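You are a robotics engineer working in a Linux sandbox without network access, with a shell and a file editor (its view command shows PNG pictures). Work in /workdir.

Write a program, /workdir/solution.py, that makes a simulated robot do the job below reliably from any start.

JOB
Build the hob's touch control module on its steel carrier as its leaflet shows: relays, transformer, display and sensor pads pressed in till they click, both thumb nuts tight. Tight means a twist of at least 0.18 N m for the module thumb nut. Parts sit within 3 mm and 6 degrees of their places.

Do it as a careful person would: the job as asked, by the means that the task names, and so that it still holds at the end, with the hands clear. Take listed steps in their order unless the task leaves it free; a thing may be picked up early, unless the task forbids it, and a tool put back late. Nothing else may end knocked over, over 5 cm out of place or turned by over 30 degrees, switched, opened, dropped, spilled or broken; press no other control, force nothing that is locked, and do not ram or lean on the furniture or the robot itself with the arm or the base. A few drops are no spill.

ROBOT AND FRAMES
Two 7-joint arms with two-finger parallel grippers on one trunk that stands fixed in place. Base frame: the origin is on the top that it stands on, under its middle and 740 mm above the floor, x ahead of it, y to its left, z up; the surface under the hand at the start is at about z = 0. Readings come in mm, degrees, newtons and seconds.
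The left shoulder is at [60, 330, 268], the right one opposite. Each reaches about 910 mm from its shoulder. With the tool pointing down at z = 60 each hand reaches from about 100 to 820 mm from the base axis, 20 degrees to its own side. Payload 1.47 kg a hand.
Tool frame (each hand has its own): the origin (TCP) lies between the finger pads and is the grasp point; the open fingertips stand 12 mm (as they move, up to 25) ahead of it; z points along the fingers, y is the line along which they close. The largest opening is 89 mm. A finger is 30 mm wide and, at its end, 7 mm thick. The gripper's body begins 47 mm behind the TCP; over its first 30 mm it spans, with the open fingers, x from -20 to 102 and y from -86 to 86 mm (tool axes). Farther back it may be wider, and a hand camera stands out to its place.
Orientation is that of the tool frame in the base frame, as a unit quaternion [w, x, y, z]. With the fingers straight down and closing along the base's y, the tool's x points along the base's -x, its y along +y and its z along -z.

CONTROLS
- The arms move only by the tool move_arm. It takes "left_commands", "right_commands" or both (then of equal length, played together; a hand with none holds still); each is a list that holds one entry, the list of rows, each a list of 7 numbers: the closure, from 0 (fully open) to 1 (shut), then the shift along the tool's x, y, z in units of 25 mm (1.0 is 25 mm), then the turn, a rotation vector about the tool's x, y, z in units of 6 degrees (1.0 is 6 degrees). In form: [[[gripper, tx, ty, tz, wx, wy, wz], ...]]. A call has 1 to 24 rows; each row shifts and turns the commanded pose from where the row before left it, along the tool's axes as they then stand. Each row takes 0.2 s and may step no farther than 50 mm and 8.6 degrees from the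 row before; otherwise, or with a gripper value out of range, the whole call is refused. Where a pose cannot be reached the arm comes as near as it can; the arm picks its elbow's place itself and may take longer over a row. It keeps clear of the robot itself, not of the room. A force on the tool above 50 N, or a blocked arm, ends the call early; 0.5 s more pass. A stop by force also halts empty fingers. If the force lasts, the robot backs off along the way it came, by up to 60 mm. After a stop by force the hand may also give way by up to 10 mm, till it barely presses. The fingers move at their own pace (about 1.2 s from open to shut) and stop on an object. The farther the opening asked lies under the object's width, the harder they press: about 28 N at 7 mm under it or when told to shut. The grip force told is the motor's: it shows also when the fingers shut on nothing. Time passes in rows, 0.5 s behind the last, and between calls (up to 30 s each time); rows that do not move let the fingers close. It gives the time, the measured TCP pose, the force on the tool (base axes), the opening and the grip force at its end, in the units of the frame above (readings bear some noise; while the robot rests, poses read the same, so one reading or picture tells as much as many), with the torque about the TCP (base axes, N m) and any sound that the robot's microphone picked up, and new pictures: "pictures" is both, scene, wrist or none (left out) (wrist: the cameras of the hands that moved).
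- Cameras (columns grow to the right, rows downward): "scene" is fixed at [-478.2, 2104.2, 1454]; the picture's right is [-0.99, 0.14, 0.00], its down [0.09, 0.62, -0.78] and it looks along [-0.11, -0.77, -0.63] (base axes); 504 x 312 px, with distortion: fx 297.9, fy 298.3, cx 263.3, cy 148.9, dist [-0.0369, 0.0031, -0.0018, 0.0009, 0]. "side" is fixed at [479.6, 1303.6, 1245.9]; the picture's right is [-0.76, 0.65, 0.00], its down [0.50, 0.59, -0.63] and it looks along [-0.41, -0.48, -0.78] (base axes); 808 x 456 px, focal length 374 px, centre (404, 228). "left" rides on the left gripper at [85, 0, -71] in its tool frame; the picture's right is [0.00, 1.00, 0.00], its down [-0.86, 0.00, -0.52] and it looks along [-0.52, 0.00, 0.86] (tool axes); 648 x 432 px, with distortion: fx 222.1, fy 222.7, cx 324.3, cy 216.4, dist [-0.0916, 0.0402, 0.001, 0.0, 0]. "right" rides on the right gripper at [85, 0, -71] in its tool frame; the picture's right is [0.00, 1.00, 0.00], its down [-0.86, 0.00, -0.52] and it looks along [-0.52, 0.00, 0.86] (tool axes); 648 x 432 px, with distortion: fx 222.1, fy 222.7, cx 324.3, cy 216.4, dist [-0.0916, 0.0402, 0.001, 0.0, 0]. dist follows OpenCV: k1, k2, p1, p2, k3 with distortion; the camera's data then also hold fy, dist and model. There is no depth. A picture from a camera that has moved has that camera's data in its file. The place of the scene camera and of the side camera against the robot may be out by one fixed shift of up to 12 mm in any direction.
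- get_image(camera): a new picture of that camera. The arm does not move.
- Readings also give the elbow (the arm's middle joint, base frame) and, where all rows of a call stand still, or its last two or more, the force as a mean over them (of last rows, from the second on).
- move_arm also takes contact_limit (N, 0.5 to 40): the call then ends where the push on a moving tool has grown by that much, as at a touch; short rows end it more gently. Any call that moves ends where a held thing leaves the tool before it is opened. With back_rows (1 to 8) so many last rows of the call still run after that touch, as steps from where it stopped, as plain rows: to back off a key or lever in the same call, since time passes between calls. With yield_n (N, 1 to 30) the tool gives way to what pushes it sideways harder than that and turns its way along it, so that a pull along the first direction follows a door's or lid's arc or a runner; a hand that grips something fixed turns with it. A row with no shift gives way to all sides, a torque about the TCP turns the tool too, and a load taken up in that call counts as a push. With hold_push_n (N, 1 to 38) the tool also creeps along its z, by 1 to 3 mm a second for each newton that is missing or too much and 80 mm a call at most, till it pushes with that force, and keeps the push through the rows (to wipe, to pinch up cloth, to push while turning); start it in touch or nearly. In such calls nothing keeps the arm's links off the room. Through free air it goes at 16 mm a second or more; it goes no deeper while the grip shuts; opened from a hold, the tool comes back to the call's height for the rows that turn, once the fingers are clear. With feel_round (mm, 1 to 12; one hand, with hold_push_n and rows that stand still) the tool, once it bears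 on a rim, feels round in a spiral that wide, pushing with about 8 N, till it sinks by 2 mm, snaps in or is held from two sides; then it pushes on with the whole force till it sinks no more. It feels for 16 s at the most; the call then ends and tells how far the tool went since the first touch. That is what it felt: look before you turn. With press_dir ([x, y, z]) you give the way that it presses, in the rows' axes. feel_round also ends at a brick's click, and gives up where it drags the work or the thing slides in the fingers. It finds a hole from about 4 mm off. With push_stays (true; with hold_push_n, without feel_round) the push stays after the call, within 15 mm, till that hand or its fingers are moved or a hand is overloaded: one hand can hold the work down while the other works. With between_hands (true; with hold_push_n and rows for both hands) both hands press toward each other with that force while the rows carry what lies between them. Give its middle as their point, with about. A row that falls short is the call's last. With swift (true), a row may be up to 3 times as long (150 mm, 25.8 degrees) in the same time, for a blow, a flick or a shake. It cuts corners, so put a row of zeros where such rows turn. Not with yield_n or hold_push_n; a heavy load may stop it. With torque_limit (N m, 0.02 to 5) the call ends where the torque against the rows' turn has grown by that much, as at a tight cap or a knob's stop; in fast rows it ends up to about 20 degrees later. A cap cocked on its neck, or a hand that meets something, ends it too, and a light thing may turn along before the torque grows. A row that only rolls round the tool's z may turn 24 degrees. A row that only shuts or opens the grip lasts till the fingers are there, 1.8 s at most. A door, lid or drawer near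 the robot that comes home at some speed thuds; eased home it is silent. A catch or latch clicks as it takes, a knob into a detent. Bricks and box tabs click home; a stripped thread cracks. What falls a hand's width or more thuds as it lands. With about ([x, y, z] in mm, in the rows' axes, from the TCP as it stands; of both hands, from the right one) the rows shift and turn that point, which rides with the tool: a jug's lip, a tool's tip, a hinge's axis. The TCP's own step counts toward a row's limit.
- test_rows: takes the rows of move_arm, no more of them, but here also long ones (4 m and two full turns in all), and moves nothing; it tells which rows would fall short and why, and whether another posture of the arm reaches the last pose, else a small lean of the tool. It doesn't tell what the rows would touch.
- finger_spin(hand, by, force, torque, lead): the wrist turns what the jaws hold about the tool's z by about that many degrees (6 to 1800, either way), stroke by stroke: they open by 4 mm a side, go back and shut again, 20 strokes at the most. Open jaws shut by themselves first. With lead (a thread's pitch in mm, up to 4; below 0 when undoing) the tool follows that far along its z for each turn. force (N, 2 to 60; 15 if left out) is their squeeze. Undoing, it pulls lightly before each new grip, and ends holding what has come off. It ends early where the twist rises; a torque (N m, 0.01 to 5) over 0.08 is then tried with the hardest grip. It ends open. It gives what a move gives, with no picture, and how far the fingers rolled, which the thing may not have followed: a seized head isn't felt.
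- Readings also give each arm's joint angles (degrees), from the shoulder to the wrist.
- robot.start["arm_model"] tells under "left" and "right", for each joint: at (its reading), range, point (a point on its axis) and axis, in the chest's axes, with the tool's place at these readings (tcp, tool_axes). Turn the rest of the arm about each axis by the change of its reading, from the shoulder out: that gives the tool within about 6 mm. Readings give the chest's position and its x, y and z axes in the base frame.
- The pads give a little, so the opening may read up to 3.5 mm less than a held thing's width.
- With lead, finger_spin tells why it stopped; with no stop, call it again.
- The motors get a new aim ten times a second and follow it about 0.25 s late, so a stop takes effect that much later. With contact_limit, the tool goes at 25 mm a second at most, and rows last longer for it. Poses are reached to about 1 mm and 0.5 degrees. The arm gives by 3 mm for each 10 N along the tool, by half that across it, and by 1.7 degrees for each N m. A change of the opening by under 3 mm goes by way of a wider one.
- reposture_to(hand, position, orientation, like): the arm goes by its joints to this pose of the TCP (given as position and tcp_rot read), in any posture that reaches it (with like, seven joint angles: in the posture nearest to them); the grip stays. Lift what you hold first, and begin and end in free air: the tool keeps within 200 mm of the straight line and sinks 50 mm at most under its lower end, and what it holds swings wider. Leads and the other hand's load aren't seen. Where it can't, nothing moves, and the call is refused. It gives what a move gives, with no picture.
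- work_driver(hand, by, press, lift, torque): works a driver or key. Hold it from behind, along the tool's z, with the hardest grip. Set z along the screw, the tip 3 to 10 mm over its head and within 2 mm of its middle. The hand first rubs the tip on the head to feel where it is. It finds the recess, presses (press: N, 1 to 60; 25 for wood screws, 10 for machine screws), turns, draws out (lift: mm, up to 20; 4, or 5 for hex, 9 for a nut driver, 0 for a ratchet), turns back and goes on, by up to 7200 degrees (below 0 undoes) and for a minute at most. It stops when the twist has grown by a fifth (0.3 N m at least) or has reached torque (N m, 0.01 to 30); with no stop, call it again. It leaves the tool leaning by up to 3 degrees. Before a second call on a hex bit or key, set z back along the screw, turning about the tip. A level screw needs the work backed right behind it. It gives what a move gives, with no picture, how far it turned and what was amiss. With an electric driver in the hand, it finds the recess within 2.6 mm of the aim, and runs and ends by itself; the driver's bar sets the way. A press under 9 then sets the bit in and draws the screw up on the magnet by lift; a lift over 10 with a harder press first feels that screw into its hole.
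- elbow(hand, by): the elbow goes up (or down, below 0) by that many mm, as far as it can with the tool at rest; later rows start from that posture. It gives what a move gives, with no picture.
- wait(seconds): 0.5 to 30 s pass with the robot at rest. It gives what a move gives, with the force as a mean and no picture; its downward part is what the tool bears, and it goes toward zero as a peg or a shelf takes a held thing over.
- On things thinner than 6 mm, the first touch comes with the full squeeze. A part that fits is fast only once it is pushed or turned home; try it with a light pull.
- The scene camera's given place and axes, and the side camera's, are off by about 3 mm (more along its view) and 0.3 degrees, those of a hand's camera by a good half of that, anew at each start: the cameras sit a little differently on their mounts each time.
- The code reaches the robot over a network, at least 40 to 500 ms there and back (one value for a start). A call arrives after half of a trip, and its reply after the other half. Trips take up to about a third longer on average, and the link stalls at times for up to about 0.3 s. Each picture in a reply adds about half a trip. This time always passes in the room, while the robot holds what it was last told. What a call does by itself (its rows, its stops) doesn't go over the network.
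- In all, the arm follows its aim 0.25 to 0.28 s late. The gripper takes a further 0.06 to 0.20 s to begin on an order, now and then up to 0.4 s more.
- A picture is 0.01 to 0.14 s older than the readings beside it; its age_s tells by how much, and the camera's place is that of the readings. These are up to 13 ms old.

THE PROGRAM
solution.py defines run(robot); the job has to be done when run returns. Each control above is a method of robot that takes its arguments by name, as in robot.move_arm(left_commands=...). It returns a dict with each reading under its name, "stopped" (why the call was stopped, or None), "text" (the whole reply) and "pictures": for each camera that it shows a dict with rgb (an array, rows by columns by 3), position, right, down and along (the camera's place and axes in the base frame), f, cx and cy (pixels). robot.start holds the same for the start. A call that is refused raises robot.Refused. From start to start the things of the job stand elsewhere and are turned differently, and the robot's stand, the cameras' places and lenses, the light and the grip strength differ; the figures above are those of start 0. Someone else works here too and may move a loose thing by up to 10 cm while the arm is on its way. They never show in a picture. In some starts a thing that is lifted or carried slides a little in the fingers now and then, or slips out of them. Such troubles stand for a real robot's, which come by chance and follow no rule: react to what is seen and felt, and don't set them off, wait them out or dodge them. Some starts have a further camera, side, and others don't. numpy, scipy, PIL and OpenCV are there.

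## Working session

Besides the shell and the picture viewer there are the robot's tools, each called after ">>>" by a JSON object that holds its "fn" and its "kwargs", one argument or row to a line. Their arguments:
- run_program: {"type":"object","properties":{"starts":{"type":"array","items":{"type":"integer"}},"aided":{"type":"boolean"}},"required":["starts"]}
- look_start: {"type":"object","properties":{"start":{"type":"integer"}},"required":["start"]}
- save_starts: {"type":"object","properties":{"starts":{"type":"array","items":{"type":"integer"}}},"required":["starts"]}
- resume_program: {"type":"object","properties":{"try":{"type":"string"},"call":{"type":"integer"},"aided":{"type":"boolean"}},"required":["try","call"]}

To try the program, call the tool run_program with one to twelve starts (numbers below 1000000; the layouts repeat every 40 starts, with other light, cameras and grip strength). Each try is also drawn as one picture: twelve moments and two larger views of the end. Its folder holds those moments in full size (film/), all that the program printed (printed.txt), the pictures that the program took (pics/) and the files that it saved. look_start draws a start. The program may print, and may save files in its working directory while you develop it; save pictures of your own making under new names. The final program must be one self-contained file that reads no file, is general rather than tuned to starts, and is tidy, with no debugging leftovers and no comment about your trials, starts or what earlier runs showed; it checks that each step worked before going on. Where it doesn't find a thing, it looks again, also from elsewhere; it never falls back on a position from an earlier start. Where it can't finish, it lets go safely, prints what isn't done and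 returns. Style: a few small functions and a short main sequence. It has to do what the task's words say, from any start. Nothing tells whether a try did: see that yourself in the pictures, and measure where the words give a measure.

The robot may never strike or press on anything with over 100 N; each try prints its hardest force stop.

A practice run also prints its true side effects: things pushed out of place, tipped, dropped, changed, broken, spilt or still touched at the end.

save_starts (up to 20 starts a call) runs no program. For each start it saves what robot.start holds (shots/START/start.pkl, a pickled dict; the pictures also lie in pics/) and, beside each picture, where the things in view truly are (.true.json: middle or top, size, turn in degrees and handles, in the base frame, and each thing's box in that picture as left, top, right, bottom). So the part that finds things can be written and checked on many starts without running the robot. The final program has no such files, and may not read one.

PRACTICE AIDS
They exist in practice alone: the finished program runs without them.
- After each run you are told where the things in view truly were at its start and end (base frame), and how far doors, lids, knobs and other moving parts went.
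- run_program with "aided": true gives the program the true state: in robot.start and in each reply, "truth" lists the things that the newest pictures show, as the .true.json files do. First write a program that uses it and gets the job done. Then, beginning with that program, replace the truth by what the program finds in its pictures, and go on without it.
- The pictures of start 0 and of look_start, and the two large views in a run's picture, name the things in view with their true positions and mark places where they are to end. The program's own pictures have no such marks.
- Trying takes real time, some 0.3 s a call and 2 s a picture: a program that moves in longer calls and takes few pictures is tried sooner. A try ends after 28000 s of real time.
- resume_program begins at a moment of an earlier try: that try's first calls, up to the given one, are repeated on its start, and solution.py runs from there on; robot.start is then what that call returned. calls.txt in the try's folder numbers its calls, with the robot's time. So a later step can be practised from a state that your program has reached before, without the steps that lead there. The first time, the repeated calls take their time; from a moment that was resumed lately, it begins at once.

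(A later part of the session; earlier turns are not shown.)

```bash
cd /workdir && cat > dev/base.py <<'E'
import numpy as np, cv2, pickle, os
from scipy.spatial.transform import Rotation as Rot

def quat_R(q): return Rot.from_quat([q[1],q[2],q[3],q[0]]).as_matrix()
def R_quat(R):
    x,y,z,w=Rot.from_matrix(R).as_quat(); return [float(w),float(x),float(y),float(z)]
def rz(d): return Rot.from_euler('z',d,degrees=True).as_matrix()
def ry(d): return Rot.from_euler('y',d,degrees=True).as_matrix()
def rx(d): return Rot.from_euler('x',d,degrees=True).as_matrix()
DOWN=np.diag([-1.,1,-1])
CAM_T=np.array([85.,0,-71])

class Bot:
    def __init__(s,robot):
        s.r=robot; s.last=robot.start; s.grip={'left':0.,'right':0.}; s.n=0
    def pose(s,h): return np.array(s.last[h+'_position'],float),quat_R(s.last[h+'_tcp_rot'])
    def rows(s,h,p,R,grip,step=45,turn=8,start=None):
        p0,R0=start or s.pose(h)
        rv=Rot.from_matrix(R0.T@R).as_rotvec(degrees=True)
        n=max(1,int(np.ceil(max(np.linalg.norm(p-p0)/step,np.linalg.norm(rv)/turn))))
        out=[];Rk=R0
        for k in range(n):
            out.append([grip,*(Rk.T@(p-p0)/n/25),*(rv/n/6)])
            Rk=Rk@Rot.from_rotvec(rv/n,degrees=True).as_matrix()
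        return [[float(v) for v in r] for r in out]
    def call(s,h,rows,**kw):
        s.last=s.r.move_arm(**{h+'_commands':[rows]},**kw); return s.last
    def move(s,h,p,R=None,grip=None,step=45,turn=8,**kw):
        if R is None: R=s.pose(h)[1]
        if grip is not None: s.grip[h]=grip
        rows=s.rows(h,np.array(p,float),R,s.grip[h],step,turn)
        for i in range(0,len(rows),24):
            r=s.call(h,rows[i:i+24],**kw)
            if r['stopped']: print('STOP',r['stopped']); break
        e=s.pose(h)[0]-p
        if np.linalg.norm(e)>2: print('off by',e.round(1), r['text'][-300:])
        return r
    def snap(s,cam,name=None):
        r=s.r.get_image(camera=cam); pic=r['pictures'][cam]
        s.n+=1
        d={k:v for k,v in r.items() if k!='pictures'}; d['pic']=pic
        pickle.dump(d,open(f'{name or s.n}.pkl','wb'))
        return pic
E
cat dev/base.py > solution.py; cat >> solution.py <<'E'

def run(robot):
    b=Bot(robot)
    print(os.getcwd(), os.listdir('.'), os.path.exists('/workdir/dev'), os.cpu_count())
    print([a for a in dir(robot) if not a.startswith('_')])
    h='left'
    R=ry(-45)@DOWN
    # camera positions in front of the leaflet
    for y in (470,590,700):
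        for (x,z) in ((400,250),(450,330)):
            c=np.array([x,y,z])
            r=b.move(h,c-R@CAM_T,R)
            b.snap(h)
    print(r['text'])
    print(r.keys())
    b.move(h,[380,430,250],DOWN); b.snap(h)
    b.move(h,[380,430,120],DOWN); b.snap(h)
    b.move(h,[430,430,100],DOWN); b.snap(h)
    b.move(h,[380,106,200],DOWN); b.snap(h)
    r=robot.get_image(camera='left'); print(r['text']); print(r.keys())
E
```

```text
(no output)
```

>>> {"fn": "run_program", "kwargs": {
  "starts": [0],
  "aided": true
}}

```text
start 0: the program ran to its end; ended at 23 s after 21 calls; force stops 0; side effects: none; picture: runs/004_start0/film.png
truly, at the start (base frame, mm): module carrier middle [366.0, 106.0, 37.0], turned 164.0 degrees; brown power board middle [319.0, 430.0, 28.0], turned -89.0 degrees; green touch board middle [429.0, 432.0, 29.0], turned -89.0 degrees; white spacer middle [347.0, 254.0, 15.0], turned 169.0 degrees; white spacer middle [302.0, -295.0, 15.0], turned 32.0 degrees; blue relay middle [179.0, -171.0, 10.0], turned -115.0 degrees; blue relay middle [440.0, -340.0, 10.0], turned -56.0 degrees; blue relay middle [223.0, -17.0, 8.0], turned -161.0 degrees; small transformer middle [308.0, -40.0, 21.0], turned 69.0 degrees; digit display middle [277.0, -128.0, 16.0], turned -79.0 degrees; sensor pad middle [188.0, 4.0, 8.0], turned -71.0 degrees; sensor pad middle [459.0, -202.0, 8.0], turned -55.0 degrees; sensor pad middle [485.0, -36.0, 8.0], turned 101.0 degrees; module thumb nut middle [457.0, -91.0, 8.0], turned 168.0 degrees; module thumb nut middle [376.0, -21.0, 7.0], turned 13.0 degrees; leaflet middle [625.0, -267.0, 133.0], turned -90.0 degrees
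truly, at the end (base frame, mm): module carrier middle [366.0, 106.0, 37.0], turned 164.0 degrees; brown power board middle [319.0, 430.0, 28.0], turned -89.0 degrees; green touch board middle [429.0, 432.0, 29.0], turned -89.0 degrees; white spacer middle [347.0, 254.0, 15.0], turned 169.0 degrees; white spacer middle [302.0, -295.0, 15.0], turned 32.0 degrees; blue relay middle [440.0, -340.0, 10.0], turned -56.0 degrees; blue relay middle [223.0, -17.0, 8.0], turned -161.0 degrees; small transformer middle [308.0, -40.0, 21.0], turned 69.0 degrees; digit display middle [277.0, -128.0, 16.0], turned -79.0 degrees; sensor pad middle [459.0, -202.0, 8.0], turned -55.0 degrees; sensor pad middle [485.0, -36.0, 8.0], turned 101.0 degrees; module thumb nut middle [457.0, -91.0, 8.0], turned 168.0 degrees; module thumb nut middle [376.0, -21.0, 7.0], turned 13.0 degrees; leaflet middle [625.0, 160.0, 133.0], turned -90.0 degrees; leaflet middle [625.0, -267.0, 133.0], turned -90.0 degrees; kit board with a blue mat middle [334.0, -160.0, 11.0], turned -90.0 degrees
chest axes: [[1.0, 0.0, 0.0], [0.0, 1.0, 0.0], [0.0, 0.0, 1.0]]
t: 13.1
left_position: [530.2, 666.8, 289.5]
left_tcp_rot: [0.381, -0.001, 0.925, 0.0]
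left_wrist_force: [-0.4, 0.5, -0.9]
left_torque: [-0.03, -0.01, -0.01]
left_finger_gap: 88.7
left_grasp_force: 0.0
left_joint angles: [69.2, -99.9, -62.5, 117.1, -90.0, 74.2, -175.5]
left_elbow: [-0.9, 621.9, 242.0]
left hand out of reach, approached as far as the arm can: row 1 (row 1: joint 7 at its end (1 is at the shoulder); short by 31.0 mm and 0.0 degrees)
right_position: [416.4, -202.0, 276.2]
right_tcp_rot: [0.0, 0.0, 1.0, 0.0]
right_wrist_force: [0.0, -0.5, 0.2]
right_torque: [0.01, 0.01, 0.0]
right_finger_gap: 88.7
right_grasp_force: 0.0
right_joint angles: [34.5, -19.6, -12.9, 128.2, -4.6, 71.1, -156.2]
right_elbow: [26.0, -367.6, 561.8]
left joints allow a turn about the tool's z of: [0.0, -350.0]
chest position: [-0.1, -0.0, 267.9]
chest axes: [[1.0, 0.0, 0.0], [0.0, 1.0, 0.0], [0.0, 0.0, 1.0]]
dict_keys(['stopped', 'text', 't', 'left_position', 'left_tcp_rot', 'left_wrist_force', 'left_torque', 'left_finger_gap', 'left_grasp_force', 'left_joint angles', 'left_elbow', 'left hand out of reach, approached as far as the arm can', 'right_position', 'right_tcp_rot', 'right_wrist_force', 'right_torque', 'right_finger_gap', 'right_grasp_force', 'right_joint angles', 'right_elbow', "left joints allow a turn about the tool's z of", 'chest position', 'chest axes', 'truth', 'pictures'])
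off by [ 3.8 -4.  -0.3] r_gap: 88.7
right_grasp_force: 0.1
right_joint angles: [34.6, -19.6, -12.9, 128.2, -4.6, 71.1, -156.2]
right_elbow: [26.0, -367.6, 561.8]
left joints allow a turn about the tool's z of: [50.0, -360.0]
chest position: [-0.1, -0.0, 267.9]
chest axes: [[1.0, 0.0, 0.0], [0.0, 1.0, 0.0], [0.0, 0.0, 1.0]]
off by [1.3 2.6 0.1] r_gap: 88.7
right_grasp_force: 0.0
right_joint angles: [34.5, -19.7, -12.9, 128.2, -4.6, 71.1, -156.2]
right_elbow: [26.0, -367.6, 561.8]
left joints allow a turn about the tool's z of: [30.0, -360.0]
chest position: [-0.1, -0.0, 267.9]
chest axes: [[1.0, 0.0, 0.0], [0.0, 1.0, 0.0], [0.0, 0.0, 1.0]]
off by [ 3.3  1.4 -0.8] r_gap: 88.7
right_grasp_force: 0.0
right_joint angles: [34.6, -19.6, -12.9, 128.1, -4.5, 71.1, -156.2]
right_elbow: [26.0, -367.6, 561.8]
left joints allow a turn about the tool's z of: [80.0, -310.0]
chest position: [-0.1, -0.0, 267.9]
chest axes: [[1.0, 0.0, 0.0], [0.0, 1.0, 0.0], [0.0, 0.0, 1.0]]
taken
dict_keys(['stopped', 'text', 'taken', 'truth', 'pictures'])
```

```bash
cd /workdir && ls -R runs/004_start0 | head -80; head -c 1500 runs/004_start0/printed.txt; cat runs/004_start0/calls.txt | cut -c1-250
```

```text
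runs/004_start0:
1.pkl
10.pkl
2.pkl
3.pkl
4.pkl
5.pkl
6.pkl
7.pkl
8.pkl
9.pkl
calls.txt
film
film.png
pics
printed.txt
solution.py

runs/004_start0/film:
00_0s.png
01_0s.png
02_5s.png
03_5s.png
04_5s.png
05_12s.png
06_12s.png
07_18s.png
08_18s.png
09_18s.png
10_23s.png
11_23s.png

runs/004_start0/pics:
000_left.json
000_left.png
000_right.json
000_right.png
000_scene.json
000_scene.png
000_side.json
000_side.png
002_left.json
002_left.png
004_left.json
004_left.png
007_left.json
007_left.png
009_left.json
009_left.png
012_left.json
012_left.png
014_left.json
014_left.png
016_left.json
016_left.png
019_left.json
019_left.png
021_left.json
021_left.png
023_left.json
023_left.png
024_left.json
024_left.png
/workdir/runs/004_start0 ['.link', 'solution.py', 'printed.txt', 'pics'] True 2
['Refused', 'start']
off by [ 1.1  1.9 -1.3] r_gap: 88.7
right_grasp_force: 0.1
right_joint angles: [34.6, -19.6, -12.9, 128.1, -4.5, 71.1, -156.2]
right_elbow: [26.0, -367.6, 561.8]
left joints allow a turn about the tool's z of: [20.0, -360.0]
chest position: [-0.1, -0.0, 267.9]
chest axes: [[1.0, 0.0, 0.0], [0.0, 1.0, 0.0], [0.0, 0.0, 1.0]]
off by [ 0.2 -1.3  3.9] er_gap: 88.7
right_grasp_force: 0.1
right_joint angles: [34.6, -19.6, -12.9, 128.1, -4.5, 71.1, -156.2]
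right_elbow: [26.0, -367.6, 561.8]
left joints allow a turn about the tool's z of: [0.0, -360.0]
chest position: [-0.1, -0.0, 267.9]
chest axes: [[1.0, 0.0, 0.0], [0.0, 1.0, 0.0], [0.0, 0.0, 1.0]]
off by [-3.3 -0.9 -1.5] er_gap: 88.7
right_grasp_force: 0.1
right_joint angles: [34.6, -19.6, -12.9, 128.1, -4.5, 71.1, -156.2]
right_elbow: [26.0, -367.6, 561.8]
left joints allow a turn about the tool's z of: [0.0, -360.0]
chest position: [-0.1, -0.0, 267.9]
chest axes: [[1.0, 0.0, 0.0], [0.0, 1.0, 0.0], [0.0, 0.0, 1.0]]
off by [ 17.6 -36.3  25. ] er_gap: 88.7
right_grasp_force: 0.1
right_joint angles: [34.5, -19.7, -12.9, 128.2, -4.6, 71.1, -156.2]
right_elbow: [26.0, -367.6, 561.8]
left joints allow a turn about the tool's z of: [0.0, -350.0]
chest position: [-0.1, -0.0, 267.9]
chest axes: [[1.0, 0.0, 0.0], [0.0, 1.0, 0.0], [0.0, 0.0, 1.0]]
off by [-30.1 -33.2 -50.4] er_gap: 88.7
right_grasp_force: 0.0
right_joint angles: [34.5, -19.6,1 2.6 s move_arm
2 2.8 s get_image
3 4.9 s move_arm
4 5.0 s get_image
5 7.3 s move_arm
6 7.5 s get_image
7 9.6 s move_arm
8 9.7 s get_image
9 12.0 s move_arm
10 12.1 s get_image
11 13.1 s move_arm
12 13.2 s get_image
13 16.1 s move_arm
14 16.2 s get_image
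15 17.6 s move_arm
16 17.8 s get_image
17 18.9 s move_arm
18 19.0 s get_image
19 22.1 s move_arm
20 22.3 s get_image
21 22.6 s get_image
```

View /workdir/runs/004_start0/film.png

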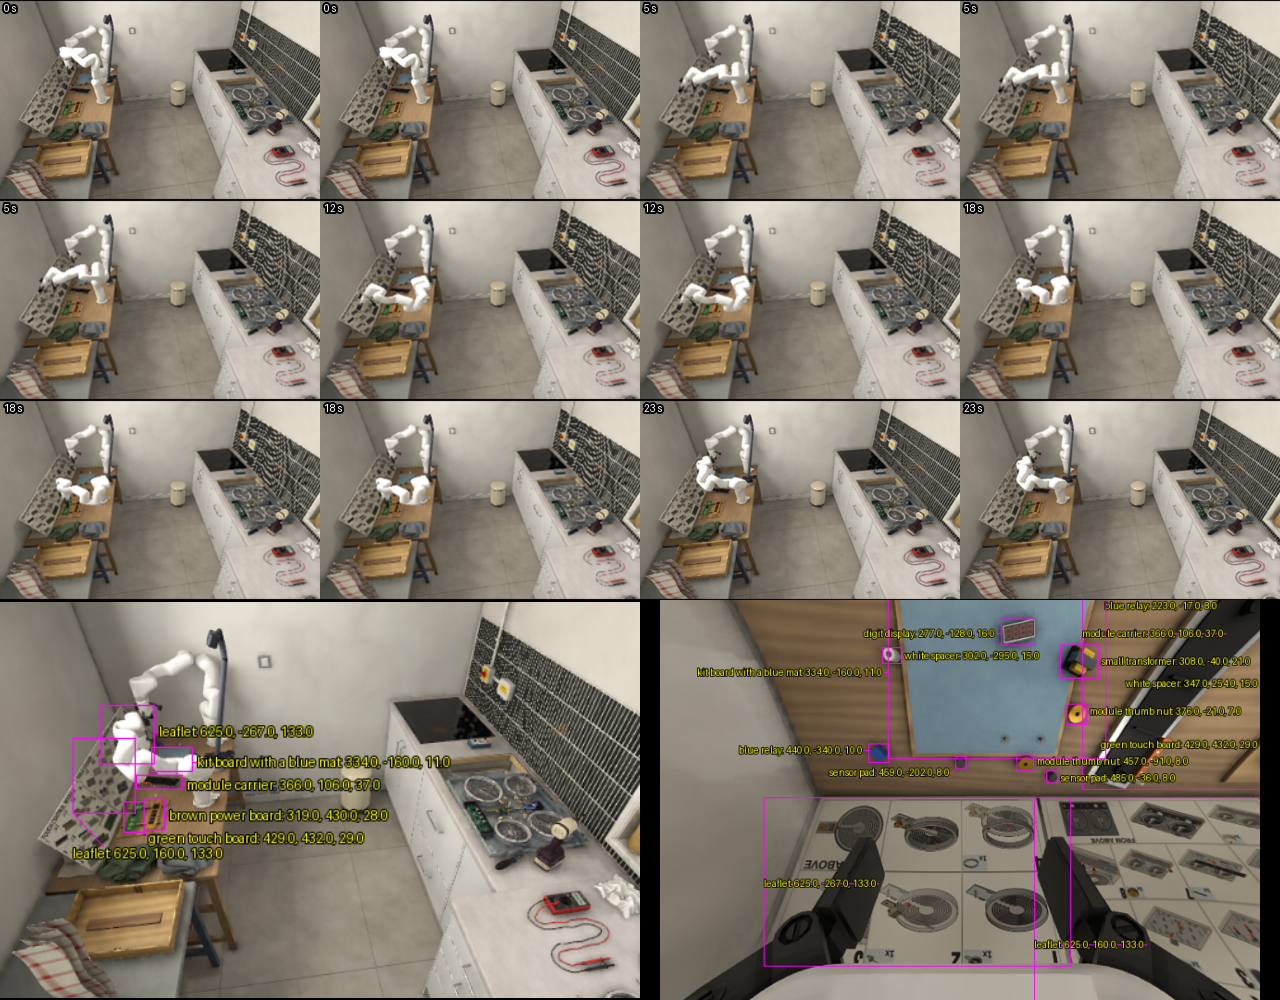

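```bash
cd /workdir && cat > dev/mont.py <<'E'
import sys,cv2,numpy as np
def mont(files,out,cols=2,scale=1,rot=False):
    ims=[cv2.imread(f) for f in files]
    ims=[cv2.resize(i[::-1,::-1] if rot else i,None,fx=scale,fy=scale,interpolation=cv2.INTER_CUBIC) for i in ims]
    h=max(i.shape[0] for i in ims);w=max(i.shape[1] for i in ims)
    rows=(len(ims)+cols-1)//cols
    M=np.zeros((rows*h,cols*w,3),np.uint8)
    for k,i in enumerate(ims): M[k//cols*h:k//cols*h+i.shape[0],k%cols*w:k%cols*w+i.shape[1]]=i
    cv2.imwrite(out,M)
if __name__=='__main__':
    mont(sys.argv[5:],sys.argv[1],int(sys.argv[2]),float(sys.argv[3]),sys.argv[4]=='r')
E
python3 dev/mont.py /tmp/m.png 2 1.3 r runs/004_start0/pics/{002,004,007,009}_left.png
```

```text
(no output)
```

View /tmp/m.png

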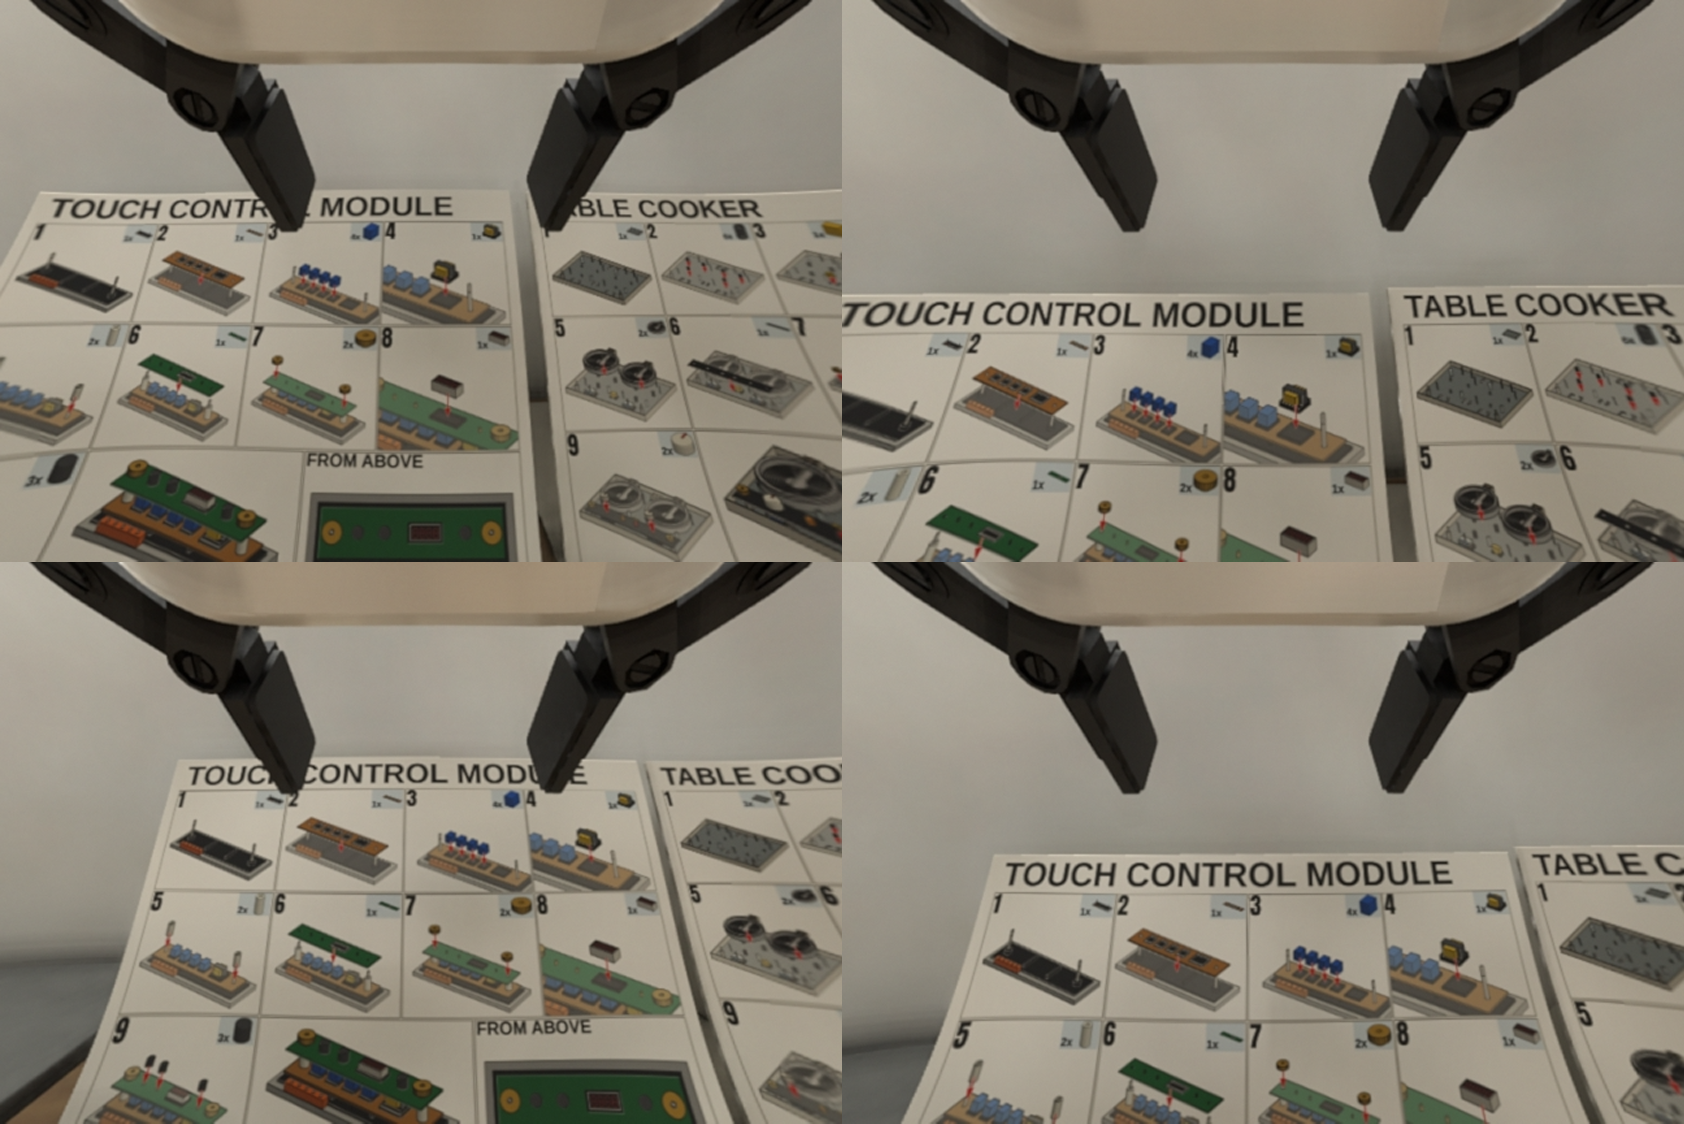

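```bash
cd /workdir && python3 dev/mont.py /tmp/m.png 2 1.3 r runs/004_start0/pics/{016,019,021,023}_left.png; cut -c1-200 runs/004_start0/pics/02*_left.json
```

```text
{"position": [345.2, 429.8, 169.5], "right": [0.0033, 1.0, 0.0067], "down": [0.8527, -0.0063, 0.5224], "along": [0.5224, 0.004, -0.8527], "f": 222.1, "cx": 324.3, "cy": 216.4, "fy": 222.7, "dist": [-0
{"position": [298.3, 107.6, 268.9], "right": [0.0002, 1.0, 0.0007], "down": [0.8522, -0.0005, 0.5232], "along": [0.5232, 0.0005, -0.8522], "f": 222.1, "cx": 324.3, "cy": 216.4, "fy": 222.7, "dist": [-
{"position": [298.3, 107.5, 269.0], "right": [0.0002, 1.0, 0.0007], "down": [0.8522, -0.0005, 0.5232], "along": [0.5232, 0.0005, -0.8522], "f": 222.1, "cx": 324.3, "cy": 216.4, "fy": 222.7, "dist": [-
```

View /tmp/m.png

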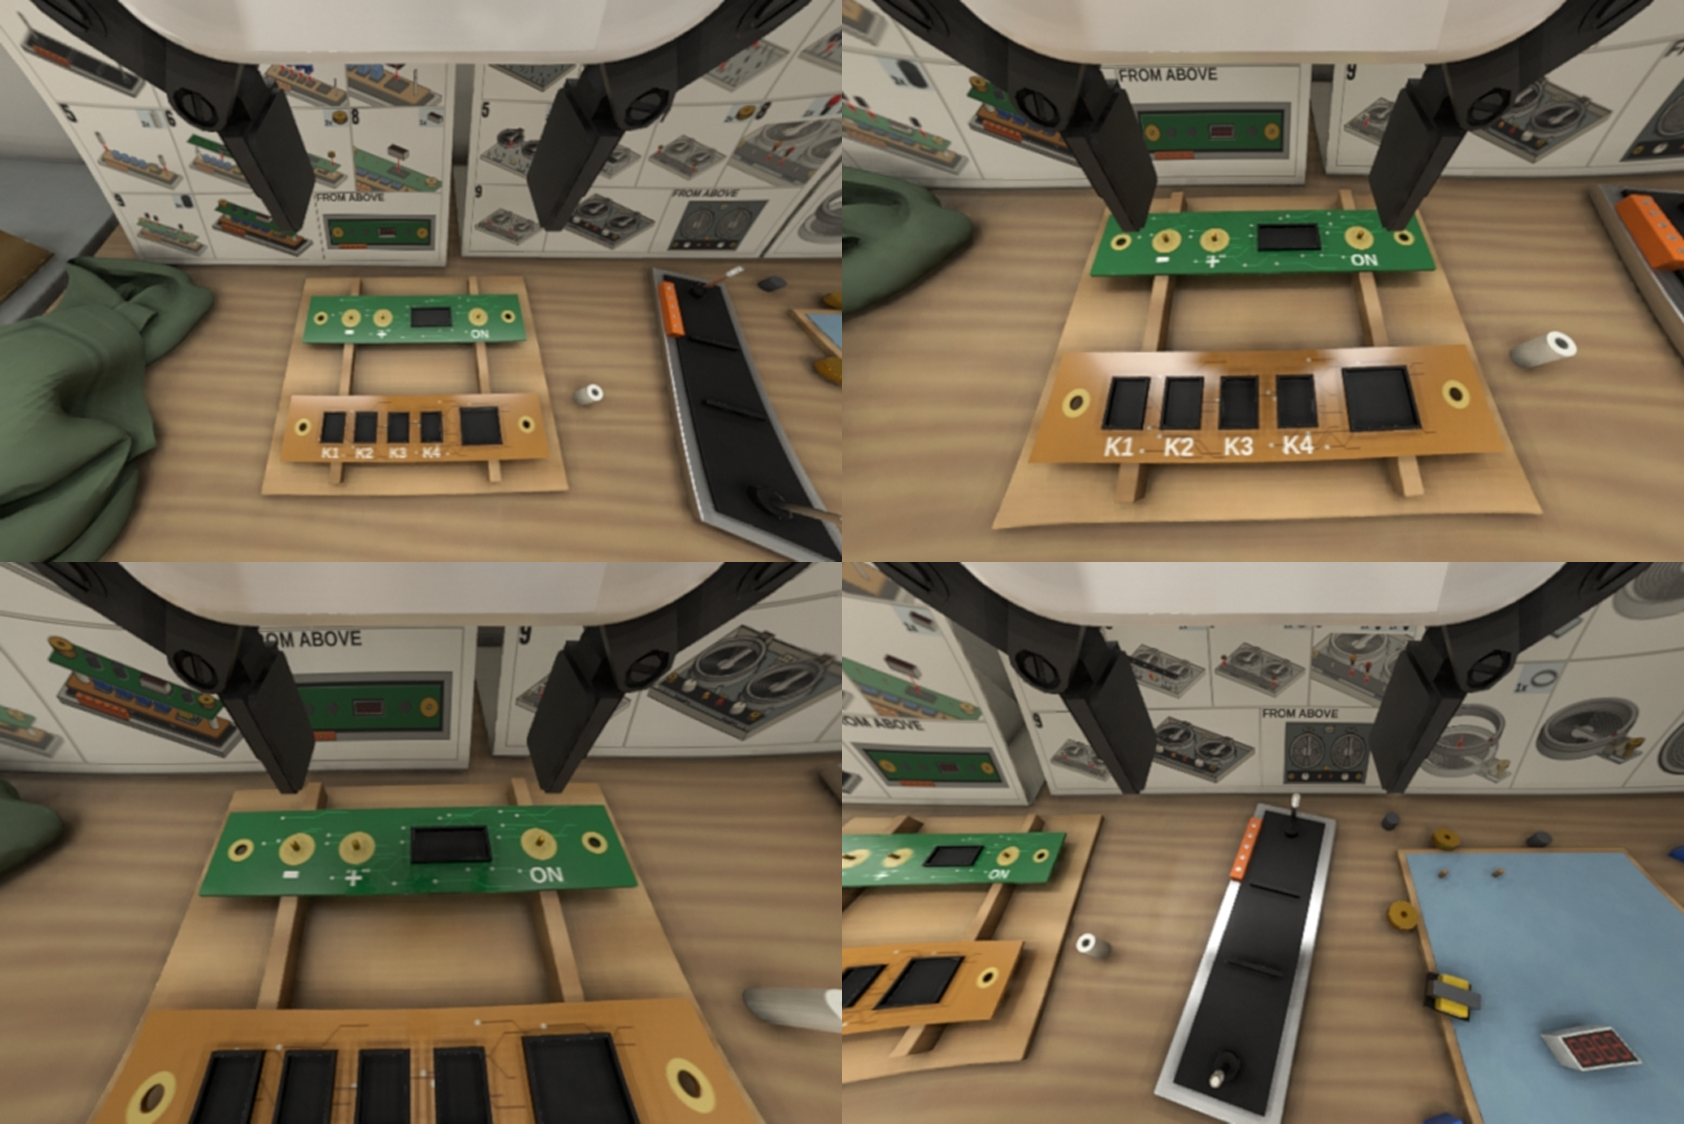

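```bash
cd /workdir && cat > dev/base.py <<'E'
import numpy as np, cv2, pickle, os, time
from scipy.spatial.transform import Rotation as Rot
np.set_printoptions(precision=2,suppress=True,linewidth=150)
def quat_R(q): return Rot.from_quat([q[1],q[2],q[3],q[0]]).as_matrix()
def R_quat(R):
    x,y,z,w=Rot.from_matrix(R).as_quat(); return [float(w),float(x),float(y),float(z)]
def rz(d): return Rot.from_euler('z',d,degrees=True).as_matrix()
def ry(d): return Rot.from_euler('y',d,degrees=True).as_matrix()
def rx(d): return Rot.from_euler('x',d,degrees=True).as_matrix()
DOWN=np.diag([-1.,1,-1])
CAM_T=np.array([85.,0,-71])
def tool(yaw,lean=0):
    """yaw 0: camera toward the robot; lean>0 lifts the camera side"""
    return rz(yaw)@ry(lean)@DOWN

class Kin:
    def __init__(s,start,h):
        m=start['arm_model'][h]
        s.q0=np.array(m['at']); s.lim=np.array(m['range']); s.ax=np.array(m['axis']); s.ax/=np.linalg.norm(s.ax,axis=1)[:,None]
        c=np.array(start['chest position'])
        s.pt=np.array(m['point'])+c; s.tcp=np.array(m['tcp'])+c; s.R=np.array(m['tool_axes']).T
        s.sign=np.sign(s.ax[0,2])
    def fk(s,q):
        Rs=Rot.from_rotvec(s.ax*(q-s.q0)[:,None],degrees=True).as_matrix()
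        R=np.eye(3);t=np.zeros(3);P=[];A=[]
        for i in range(7):
            P.append(R@s.pt[i]+t);A.append(R@s.ax[i])
            t=t+R@(s.pt[i]-Rs[i]@s.pt[i]);R=R@Rs[i]
        return R@s.tcp+t,R@s.R,np.array(P),np.array(A)
    def ik(s,p,R):
        w=p-R[:,2]*247
        az=np.degrees(np.arctan2(w[1]-s.pt[0,1],w[0]-s.pt[0,0]))
        q=np.array([s.sign*az,-10,0,110,0,80,0.])
        for it in range(60):
            pc,Rc,P,A=s.fk(q)
            e=np.r_[(p-pc)/300,Rot.from_matrix(R@Rc.T).as_rotvec()]
            J=np.vstack([np.cross(A,pc-P).T/300,A.T]); J[:,2]=0
            d=np.degrees(np.linalg.solve(J.T@J+1e-3*np.eye(7),J.T@e))
            q=q+d*min(1,25/(np.abs(d).max()+1e-9))
            if np.abs(e).max()<1e-3: break
        else: return None
        q[6]=(q[6]+180)%360-180
        return q

class Bot:
    def __init__(s,robot):
        s.r=robot; s.last=robot.start; s.grip={'left':0.,'right':0.}; s.n=0
        if 'arm_model' in robot.start: s.kin={h:Kin(robot.start,h) for h in s.grip}
    def pose(s,h): return np.array(s.last[h+'_position'],float),quat_R(s.last[h+'_tcp_rot'])
    def rows(s,h,p,R,grip,step=45,turn=8,start=None):
        p0,R0=start or s.pose(h)
        rv=Rot.from_matrix(R0.T@R).as_rotvec(degrees=True)
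        n=max(1,int(np.ceil(max(np.linalg.norm(p-p0)/step,np.linalg.norm(rv)/turn))))
        out=[];Rk=R0
        for k in range(n):
            out.append([grip,*(Rk.T@(p-p0)/n/25),*(rv/n/6)])
            Rk=Rk@Rot.from_rotvec(rv/n,degrees=True).as_matrix()
        return [[float(v) for v in r] for r in out]
    def call(s,h,rows,**kw):
        s.last=s.r.move_arm(**{h+'_commands':[rows]},**kw); return s.last
    def err(s,h,p,R):
        pc,Rc=s.pose(h); return pc-p,Rot.from_matrix(Rc@R.T).as_rotvec(degrees=True)
    def move(s,h,p,R=None,grip=None,step=45,turn=8,hold=1,**kw):
        if R is None: R=s.pose(h)[1]
        p=np.array(p,float)
        if grip is not None: s.grip[h]=grip
        rows=s.rows(h,p,R,s.grip[h],step,turn)+[[s.grip[h],0,0,0,0,0,0]]*hold
        for i in range(0,len(rows),24):
            r=s.call(h,rows[i:i+24],**kw)
            if r['stopped']: print('STOP',r['stopped']); break
        e=s.err(h,p,R)
        if np.linalg.norm(e[0])>1.5 and not r['stopped']: print('off by',*e,[l for l in r['text'].split('\n') if 'reach' in l])
        return r
    def go(s,h,p,R):
        p=np.array(p,float)
        q=s.kin[h].ik(p,R)
        s.last=s.r.reposture_to(hand=h,position=[float(v) for v in p],orientation=R_quat(R),like=[float(v) for v in np.clip(q,-170,170)])
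        return q
    def wait(s,t): s.last=s.r.wait(seconds=t); return s.last
    def snap(s,cam,name=None):
        r=s.r.get_image(camera=cam); pic=r['pictures'][cam]
        s.n+=1
        d={k:v for k,v in s.last.items() if k!='pictures'}; d['pic']=pic; d['truth']=r.get('truth')
        pickle.dump(d,open(f'{name or s.n}.pkl','wb'))
        return pic
    def show(s,h,tag=''):
        r=s.last
        known=('t:','left_','right_','chest','left joints','right joints')
        print(tag,r['t'],np.array(r[h+'_position']),'F',r[h+'_wrist_force'],'T',r[h+'_torque'],'gap',r[h+'_finger_gap'],r[h+'_grasp_force'],[l for l in r['text'].split('\n') if not l.startswith(known)])
E
python3 - <<'E'
import sys; sys.path.insert(0,'/workdir/dev')
from base import *
st=pickle.load(open('/workdir/shots/0/start.pkl','rb'))
for h in ('left','right'):
    k=Kin(st,h)
    print(k.fk(k.q0)[:2])
    for p,R in [([380,100,300],tool(0)),([380,100,100],tool(90)),([380,-100,30],tool(180)),([480,500,150],tool(180,60)),([480,500,150],tool(180,-60))]:
        t=time.time();q=k.ik(np.array(p,float),R);print(h,p,q,round(time.time()-t,3))
print(tool(180,60))
E
```

```text
(array([378. , 101.8, 304.4]), array([[-1., -0., -0.],
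       [-0.,  1.,  0.],
       [ 0.,  0., -1.]]))
left [380, 100, 300] [  35.7   -16.43    0.    121.95    0.     74.48 -144.3 ] 0.004
left [380, 100, 100] [ 35.7   -2.22   0.   142.9    0.01  39.32 -54.31] 0.003
left [380, -100, 30] [ 53.35  28.97   0.   112.99   0.    38.05  53.35] 0.002
left [480, 500, 150] [ -28.7    -7.88    0.    152.79  128.78   32.25 -148.84] 0.005
left [480, 500, 150] [-13.99  54.6    0.    57.68 -15.01 126.02 -16.07] 0.002
(array([ 416.3, -201.9,  276.4]), array([[-1., -0.,  0.],
       [-0.,  1.,  0.],
       [ 0.,  0., -1.]]))
right [380, 100, 300] [  53.34   11.3     0.     91.15    0.     77.56 -126.66] 0.003
right [380, 100, 100] [ 53.34  21.35   0.   111.27   0.    47.38 143.34] 0.004
right [380, -100, 30] [ 35.7    8.82   0.   144.85  -0.    26.33  35.71] 0.002
right [480, 500, 150] None 0.034
right [480, 500, 150] None 0.029
[[ 0.5  -0.    0.87]
 [-0.   -1.   -0.  ]
 [ 0.87  0.   -0.5 ]]
```

```bash
cd /workdir && cat > solution.py <<'E'
import sys; sys.path.insert(0,'/workdir/dev')
from base import *
def run(robot):
    b=Bot(robot)
    h='left'
    p,R=np.array([380,430,250.]),tool(180)
    t=time.time()
    q=b.go(h,p,R); print(q,b.last['left_joint angles'],time.time()-t); b.show(h,'go'); print(b.err(h,p,R))
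    b.wait(1); print(b.err(h,p,R))
    # fast move, then is the next one counted from the aim or the reading?
    p=p+[0,135,0]
    b.move(h,p,R,hold=0); print('fast',b.err(h,p,R))
    b.call(h,[[0]*7]); print('zero row',b.err(h,p,R))
    b.wait(1); print('wait',b.err(h,p,R))
    p=p+[0,-135,0]
    b.move(h,p,R,hold=0); print('fast',b.err(h,p,R))
    b.wait(1); print('wait',b.err(h,p,R))
    b.wait(1); print('wait',b.err(h,p,R))
    # leaflet close
    n=np.array([-0.891,0,0.454]); up=np.array([0.454,0,0.891])
    R=tool(180,45)
    for (s,ys) in ((235,(735,640,535,440)),(150,(440,535,640,735)),(60,(735,600,460))):
        for y in ys:
            target=np.array([528,y,0])+up*s
            c=target+n*135+up*25
            b.move(h,c-R@CAM_T,R); b.show(h); b.snap(h)
    b.move(h,[380,430,250],tool(180))
    # parts close
    for name,xy in (('carrier1',(460,79)),):
        pass
    b.move(h,[270,135,110],tool(180)); b.snap(h)
    b.move(h,[350,254,55],tool(180)); b.snap(h)
    b.move(h,[350,400,200],tool(180))
    h='right'
    b.go(h,[300,-150,200],tool(180))
    for xy in ((223,-17),(308,-40),(277,-128),(188,4),(179,-171),(376,-21)):
        b.move(h,[xy[0],xy[1],110],tool(180))
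        b.move(h,[xy[0]-20,xy[1],55],tool(180)); b.show(h); b.snap(h)
        b.move(h,[xy[0],xy[1],110],tool(180))
E
```

```text
(no output)
```

>>> {"fn": "run_program", "kwargs": {
  "starts": [0],
  "aided": true
}}

```text
start 0: the program ran to its end; ended at 76 s after 61 calls; force stops 0; side effects: ws green was pushed out of place; picture: runs/005_start0/film.png
truly, at the start (base frame, mm): module carrier middle [366.0, 106.0, 37.0], turned 164.0 degrees; brown power board middle [319.0, 430.0, 28.0], turned -89.0 degrees; green touch board middle [429.0, 432.0, 29.0], turned -89.0 degrees; white spacer middle [347.0, 254.0, 15.0], turned 169.0 degrees; white spacer middle [302.0, -295.0, 15.0], turned 32.0 degrees; blue relay middle [179.0, -171.0, 10.0], turned -115.0 degrees; blue relay middle [440.0, -340.0, 10.0], turned -56.0 degrees; blue relay middle [223.0, -17.0, 8.0], turned -161.0 degrees; small transformer middle [308.0, -40.0, 21.0], turned 69.0 degrees; digit display middle [277.0, -128.0, 16.0], turned -79.0 degrees; sensor pad middle [188.0, 4.0, 8.0], turned -71.0 degrees; sensor pad middle [459.0, -202.0, 8.0], turned -55.0 degrees; sensor pad middle [485.0, -36.0, 8.0], turned 101.0 degrees; module thumb nut middle [457.0, -91.0, 8.0], turned 168.0 degrees; module thumb nut middle [376.0, -21.0, 7.0], turned 13.0 degrees; leaflet middle [625.0, -267.0, 133.0], turned -90.0 degrees
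truly, at the end (base frame, mm): module carrier middle [366.0, 106.0, 37.0], turned 164.0 degrees; brown power board middle [306.0, 346.0, 28.0], turned -100.0 degrees; green touch board middle [401.0, 280.0, 29.0], turned -101.0 degrees; white spacer middle [333.0, 190.0, 15.0], turned 148.0 degrees; white spacer middle [302.0, -295.0, 15.0], turned 32.0 degrees; blue relay middle [179.0, -171.0, 10.0], turned -115.0 degrees; blue relay middle [440.0, -340.0, 10.0], turned -56.0 degrees; blue relay middle [223.0, -17.0, 8.0], turned -161.0 degrees; blue relay middle [150.0, -53.0, 10.0], turned -71.0 degrees; small transformer middle [308.0, -40.0, 21.0], turned 69.0 degrees; digit display middle [277.0, -128.0, 16.0], turned -79.0 degrees; sensor pad middle [268.0, 31.0, 8.0], turned -65.0 degrees; sensor pad middle [459.0, -202.0, 8.0], turned -55.0 degrees; sensor pad middle [485.0, -36.0, 8.0], turned 101.0 degrees; module thumb nut middle [457.0, -91.0, 8.0], turned 168.0 degrees; module thumb nut middle [376.0, -21.0, 7.0], turned 13.0 degrees
 -0.02, 0.01] gap 88.7 0.0 []
off by [1.49 0.1  1.68] [ 0.19 -0.03 -0.17] []
 29.6 [437.9 735.1  28.4] F [1.4, 0.1, 1.1] T [0.05, 0.0, -0.04] gap 88.7 0.2 []
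off by [2.59 0.1  0.98] [-0.26  0.08  0.02] []
 31.5 [439.  600.1  27.7] F [-0.4, 0.2, -0.9] T [0.03, 0.04, 0.03] gap 88.7 0.1 []
 33.4 [436.2 459.1  26.8] F [0.4, 3.5, 3.6] T [-0.16, 0.01, -0.08] gap 89.2 0.5 []
off by [ 0.2 -1.7 -1.6] [0.23 0.34 0.11] []
off by [ 0.4  0.5 -1.5] [ 0.11 -0.23  0.11] []
off by [-3.1 -2.   3.5] [-0.11  0.11 -0.34] []
off by [ 0.2  1.  -4.6] [-0.11  0.11  0.  ] []
off by [-2.2 -1.   0.7] [-0.23  0.11  0.  ] []
 51.3 [203.8 -17.   55.8] F [-0.4, -0.4, -0.3] T [0.01, 0.01, 0.01] gap 88.7 0.0 ['hardest press of base, trunk or arm so far: 64 N', 'stops so far: 1']
off by [ 2.9 -2.2 -2.8] [-0.   -0.11 -0.11] []
 55.3 [288.2 -39.1  55.7] F [-0.4, -0.2, 0.1] T [0.0, 0.02, -0.04] gap 88.7 0.0 ['hardest press of base, trunk or arm so far: 64 N', 'stops so far: 1']
off by [-0.6 -1.7 -1.3] [-0.11 -0.11 -0.11] []
off by [-1.5  2.9  1.8] [0.11 0.23 0.  ] []
 59.6 [ 257.3 -128.5   54.3] F [-1.2, -0.2, 0.0] T [0.0, 0.02, 0.0] gap 88.7 0.1 ['hardest press of base, trunk or arm so far: 64 N', 'stops so far: 1']
off by [2.9 1.  0.7] [-0.   -0.34  0.46] []
off by [-2.1  0.6  0.1] [0.   0.23 0.  ] []
off by [1.1 0.8 1.5] [0.   0.23 0.  ] []
 64.0 [169.1   4.8  56.5] F [-0.1, 0.0, 0.0] T [0.03, -0.01, 0.04] gap 88.7 0.0 ['hardest press of base, trunk or arm so far: 64 N', 'stops so far: 1']
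off by [-2.   1.4  0.7] [ 0.34 -0.   -0.11] []
STOP stopped in row 5 (right hand): the arm was blocked (forearm on something outside); the commanded pose is now the measured one
STOP stopped in row 1 (right hand): the arm was blocked (forearm on something outside); the commanded pose is now the measured one
 69.6 [ 186.8 -135.3  108.3] F [-1.0, 0.4, -0.5] T [-0.01, -0.01, 0.0] gap 88.7 0.2 ['the right forearm leant on something, up to 160 N', 'hardest press of base, trunk or arm so far: 131 N', 'stops so far: 3', 'stopped in row 1 (right hand): the arm was blocked (forearm on something outside); the commanded pose is now the measured one']
STOP stopped in row 2 (right hand): the arm was blocked (forearm on something outside); the commanded pose is now the measured one
off by [3.4 0.7 3.4] [0.   0.23 0.  ] []
 74.2 [355.9 -21.5  55.9] F [-0.7, -0.1, -0.2] T [-0.02, -0.01, 0.01] gap 88.7 0.1 ['hardest press of base, trunk or arm so far: 131 N', 'stops so far: 4']
off by [-0.6  1.6 -2.5] [0.11 0.11 0.  ] []
```

```bash
cd /workdir && head -40 runs/005_start0/printed.txt | cut -c1-250; ls runs/005_start0/pics | grep png | tr '\n' ' '; python3 - <<'E'
import pickle
for i in range(12,20):
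    d=pickle.load(open(f'/workdir/runs/005_start0/{i}.pkl','rb')); print(i,d['right_position'],d['right_joint angles'],d['right_elbow'])
E
```

```text
[-17.34 -27.24   0.   139.11   0.    68.14 -17.35] [-16.3, -27.2, -1.0, 139.0, -0.5, 68.2, -16.8] 3.3976945877075195
go 3.3 [379.9 430.6 250.3] F [-0.2, 0.1, -0.3] T [0.0, 0.06, 0.0] gap 88.7 0.1 []
(array([-0.1,  0.6,  0.3]), array([0.  , 0.11, 0.11]))
(array([-0.3,  0.4, -0.1]), array([-0.11,  0.  ,  0.11]))
off by [-0.2  1.3 -1.9] [ 0.11 -0.    0.  ] []
fast (array([-0.2,  1.3, -1.9]), array([ 0.11, -0.  ,  0.  ]))
zero row (array([-0.2,  1.1, -1.9]), array([ 0.23, -0.  ,  0.  ]))
wait (array([-0.2,  1.1, -1.9]), array([ 0.23, -0.  ,  0.  ]))
off by [-0.9 -0.2  4.4] [ 0.    0.11 -0.11] []
fast (array([-0.9, -0.2,  4.4]), array([ 0.  ,  0.11, -0.11]))
wait (array([-0.6,  0. ,  4.7]), array([-0.11,  0.11,  0.  ]))
wait (array([-0.6,  0.1,  4.7]), array([-0.11,  0.11,  0.  ]))
off by [ 2.14 -2.5  -0.74] [-0.02 -0.03 -0.26] []
 16.2 [518.  732.5 181.9] F [0.6, -1.0, -1.6] T [0.0, -0.01, -0.06] gap 88.7 0.0 []
off by [-0.36  2.   -1.94] [-0.06 -0.13 -0.15] []
 17.9 [515.5 642.  180.7] F [-0.4, 0.4, -0.4] T [0.02, -0.03, 0.04] gap 88.7 0.0 []
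off by [-2.06  0.4   0.66] [ 0.02 -0.03  0.26] []
 19.6 [513.8 535.4 183.3] F [0.0, -0.1, 0.0] T [0.0, -0.01, 0.0] gap 88.7 0.0 []
off by [3.04 0.8  0.86] [ 0.12 -0.03  0.3 ] []
 21.2 [518.9 440.8 183.5] F [0.0, -1.4, -0.2] T [0.01, 0.03, 0.03] gap 88.7 0.0 []
 22.7 [476.9 439.7 107.5] F [-0.5, -0.7, 0.3] T [-0.02, -0.01, 0.0] gap 88.7 0.0 []
off by [-0.67 -1.6  -2.51] [-0.15  0.08  0.06] []
 24.4 [476.6 533.4 104.4] F [0.0, 0.1, 0.2] T [0.03, 0.01, 0.01] gap 88.7 0.0 []
 26.3 [477.9 640.3 106.4] F [0.2, 0.4, -0.1] T [-0.01, -0.03, 0.04] gap 88.7 0.0 []
 27.9 [476.3 734.9 107.6] F [0.9, 0.5, 0.7] T [-0.01, -0.02, 0.01] gap 88.7 0.0 []
off by [1.49 0.1  1.68] [ 0.19 -0.03 -0.17] []
 29.6 [437.9 735.1  28.4] F [1.4, 0.1, 1.1] T [0.05, 0.0, -0.04] gap 88.7 0.2 []
off by [2.59 0.1  0.98] [-0.26  0.08  0.02] []
 31.5 [439.  600.1  27.7] F [-0.4, 0.2, -0.9] T [0.03, 0.04, 0.03] gap 88.7 0.1 []
 33.4 [436.2 459.1  26.8] F [0.4, 3.5, 3.6] T [-0.16, 0.01, -0.08] gap 89.2 0.5 []
off by [ 0.2 -1.7 -1.6] [0.23 0.34 0.11] []
off by [ 0.4  0.5 -1.5] [ 0.11 -0.23  0.11] []
off by [-3.1 -2.   3.5] [-0.11  0.11 -0.34] []
off by [ 0.2  1.  -4.6] [-0.11  0.11  0.  ] []
off by [-2.2 -1.   0.7] [-0.23  0.11  0.  ] []
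 51.3 [203.8 -17.   55.8] F [-0.4, -0.4, -0.3] T [0.01, 0.01, 0.01] gap 88.7 0.0 ['hardest press of base, trunk or arm so far: 64 N', 'stops so far: 1']
off by [ 2.9 -2.2 -2.8] [-0.   -0.11 -0.11] []
 55.3 [288.2 -39.1  55.7] F [-0.4, -0.2, 0.1] T [0.0, 0.02, -0.04] gap 88.7 0.0 ['hardest press of base, trunk or arm so far: 64 N', 'stops so far: 1']
off by [-0.6 -1.7 -1.3] [-0.11 -0.11 -0.11] []
off by [-1.5  2.9  1.8] [0.11 0.23 0.  ] []
000_left.png 000_right.png 000_scene.png 000_side.png 012_left.png 015_left.png 017_left.png 019_left.png 021_left.png 024_left.png 026_left.png 028_left.png 031_left.png 033_left.png 035_left.png 039_left.png 041_left.png 048_right.png 053_right.png 057_right.png 062_right.png 067_right.png 072_right.png 12 [416.4, -201.7, 276.4] [34.6, -19.6, -12.9, 128.1, -4.5, 71.1, -156.2] [26.0, -367.6, 561.8]
13 [416.5, -201.6, 276.4] [34.6, -19.6, -12.9, 128.1, -4.5, 71.1, -156.2] [26.0, -367.6, 561.8]
14 [203.8, -17.0, 55.8] [23.7, -5.0, 42.7, 154.4, 6.8, 29.5, 60.2] [57.4, -292.8, 566.1]
15 [288.2, -39.1, 55.7] [17.4, 0.6, 34.3, 149.6, -0.4, 29.8, 52.2] [95.4, -288.3, 557.1]
16 [257.3, -128.5, 54.3] [20.5, -16.8, 29.1, 166.1, 16.1, 29.8, 34.5] [12.6, -318.7, 562.8]
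17 [169.1, 4.8, 56.5] [22.9, -3.8, 49.8, 152.8, 6.2, 29.8, 67.3] [57.1, -286.3, 563.8]
18 [186.8, -135.3, 108.3] [31.0, -44.9, 31.7, 170.8, 26.4, 53.1, 38.3] [-102.2, -394.4, 505.2]
19 [355.9, -21.5, 55.9] [11.3, 11.5, 34.3, 137.6, -12.3, 33.2, 55.4] [151.6, -282.1, 546.4]
```

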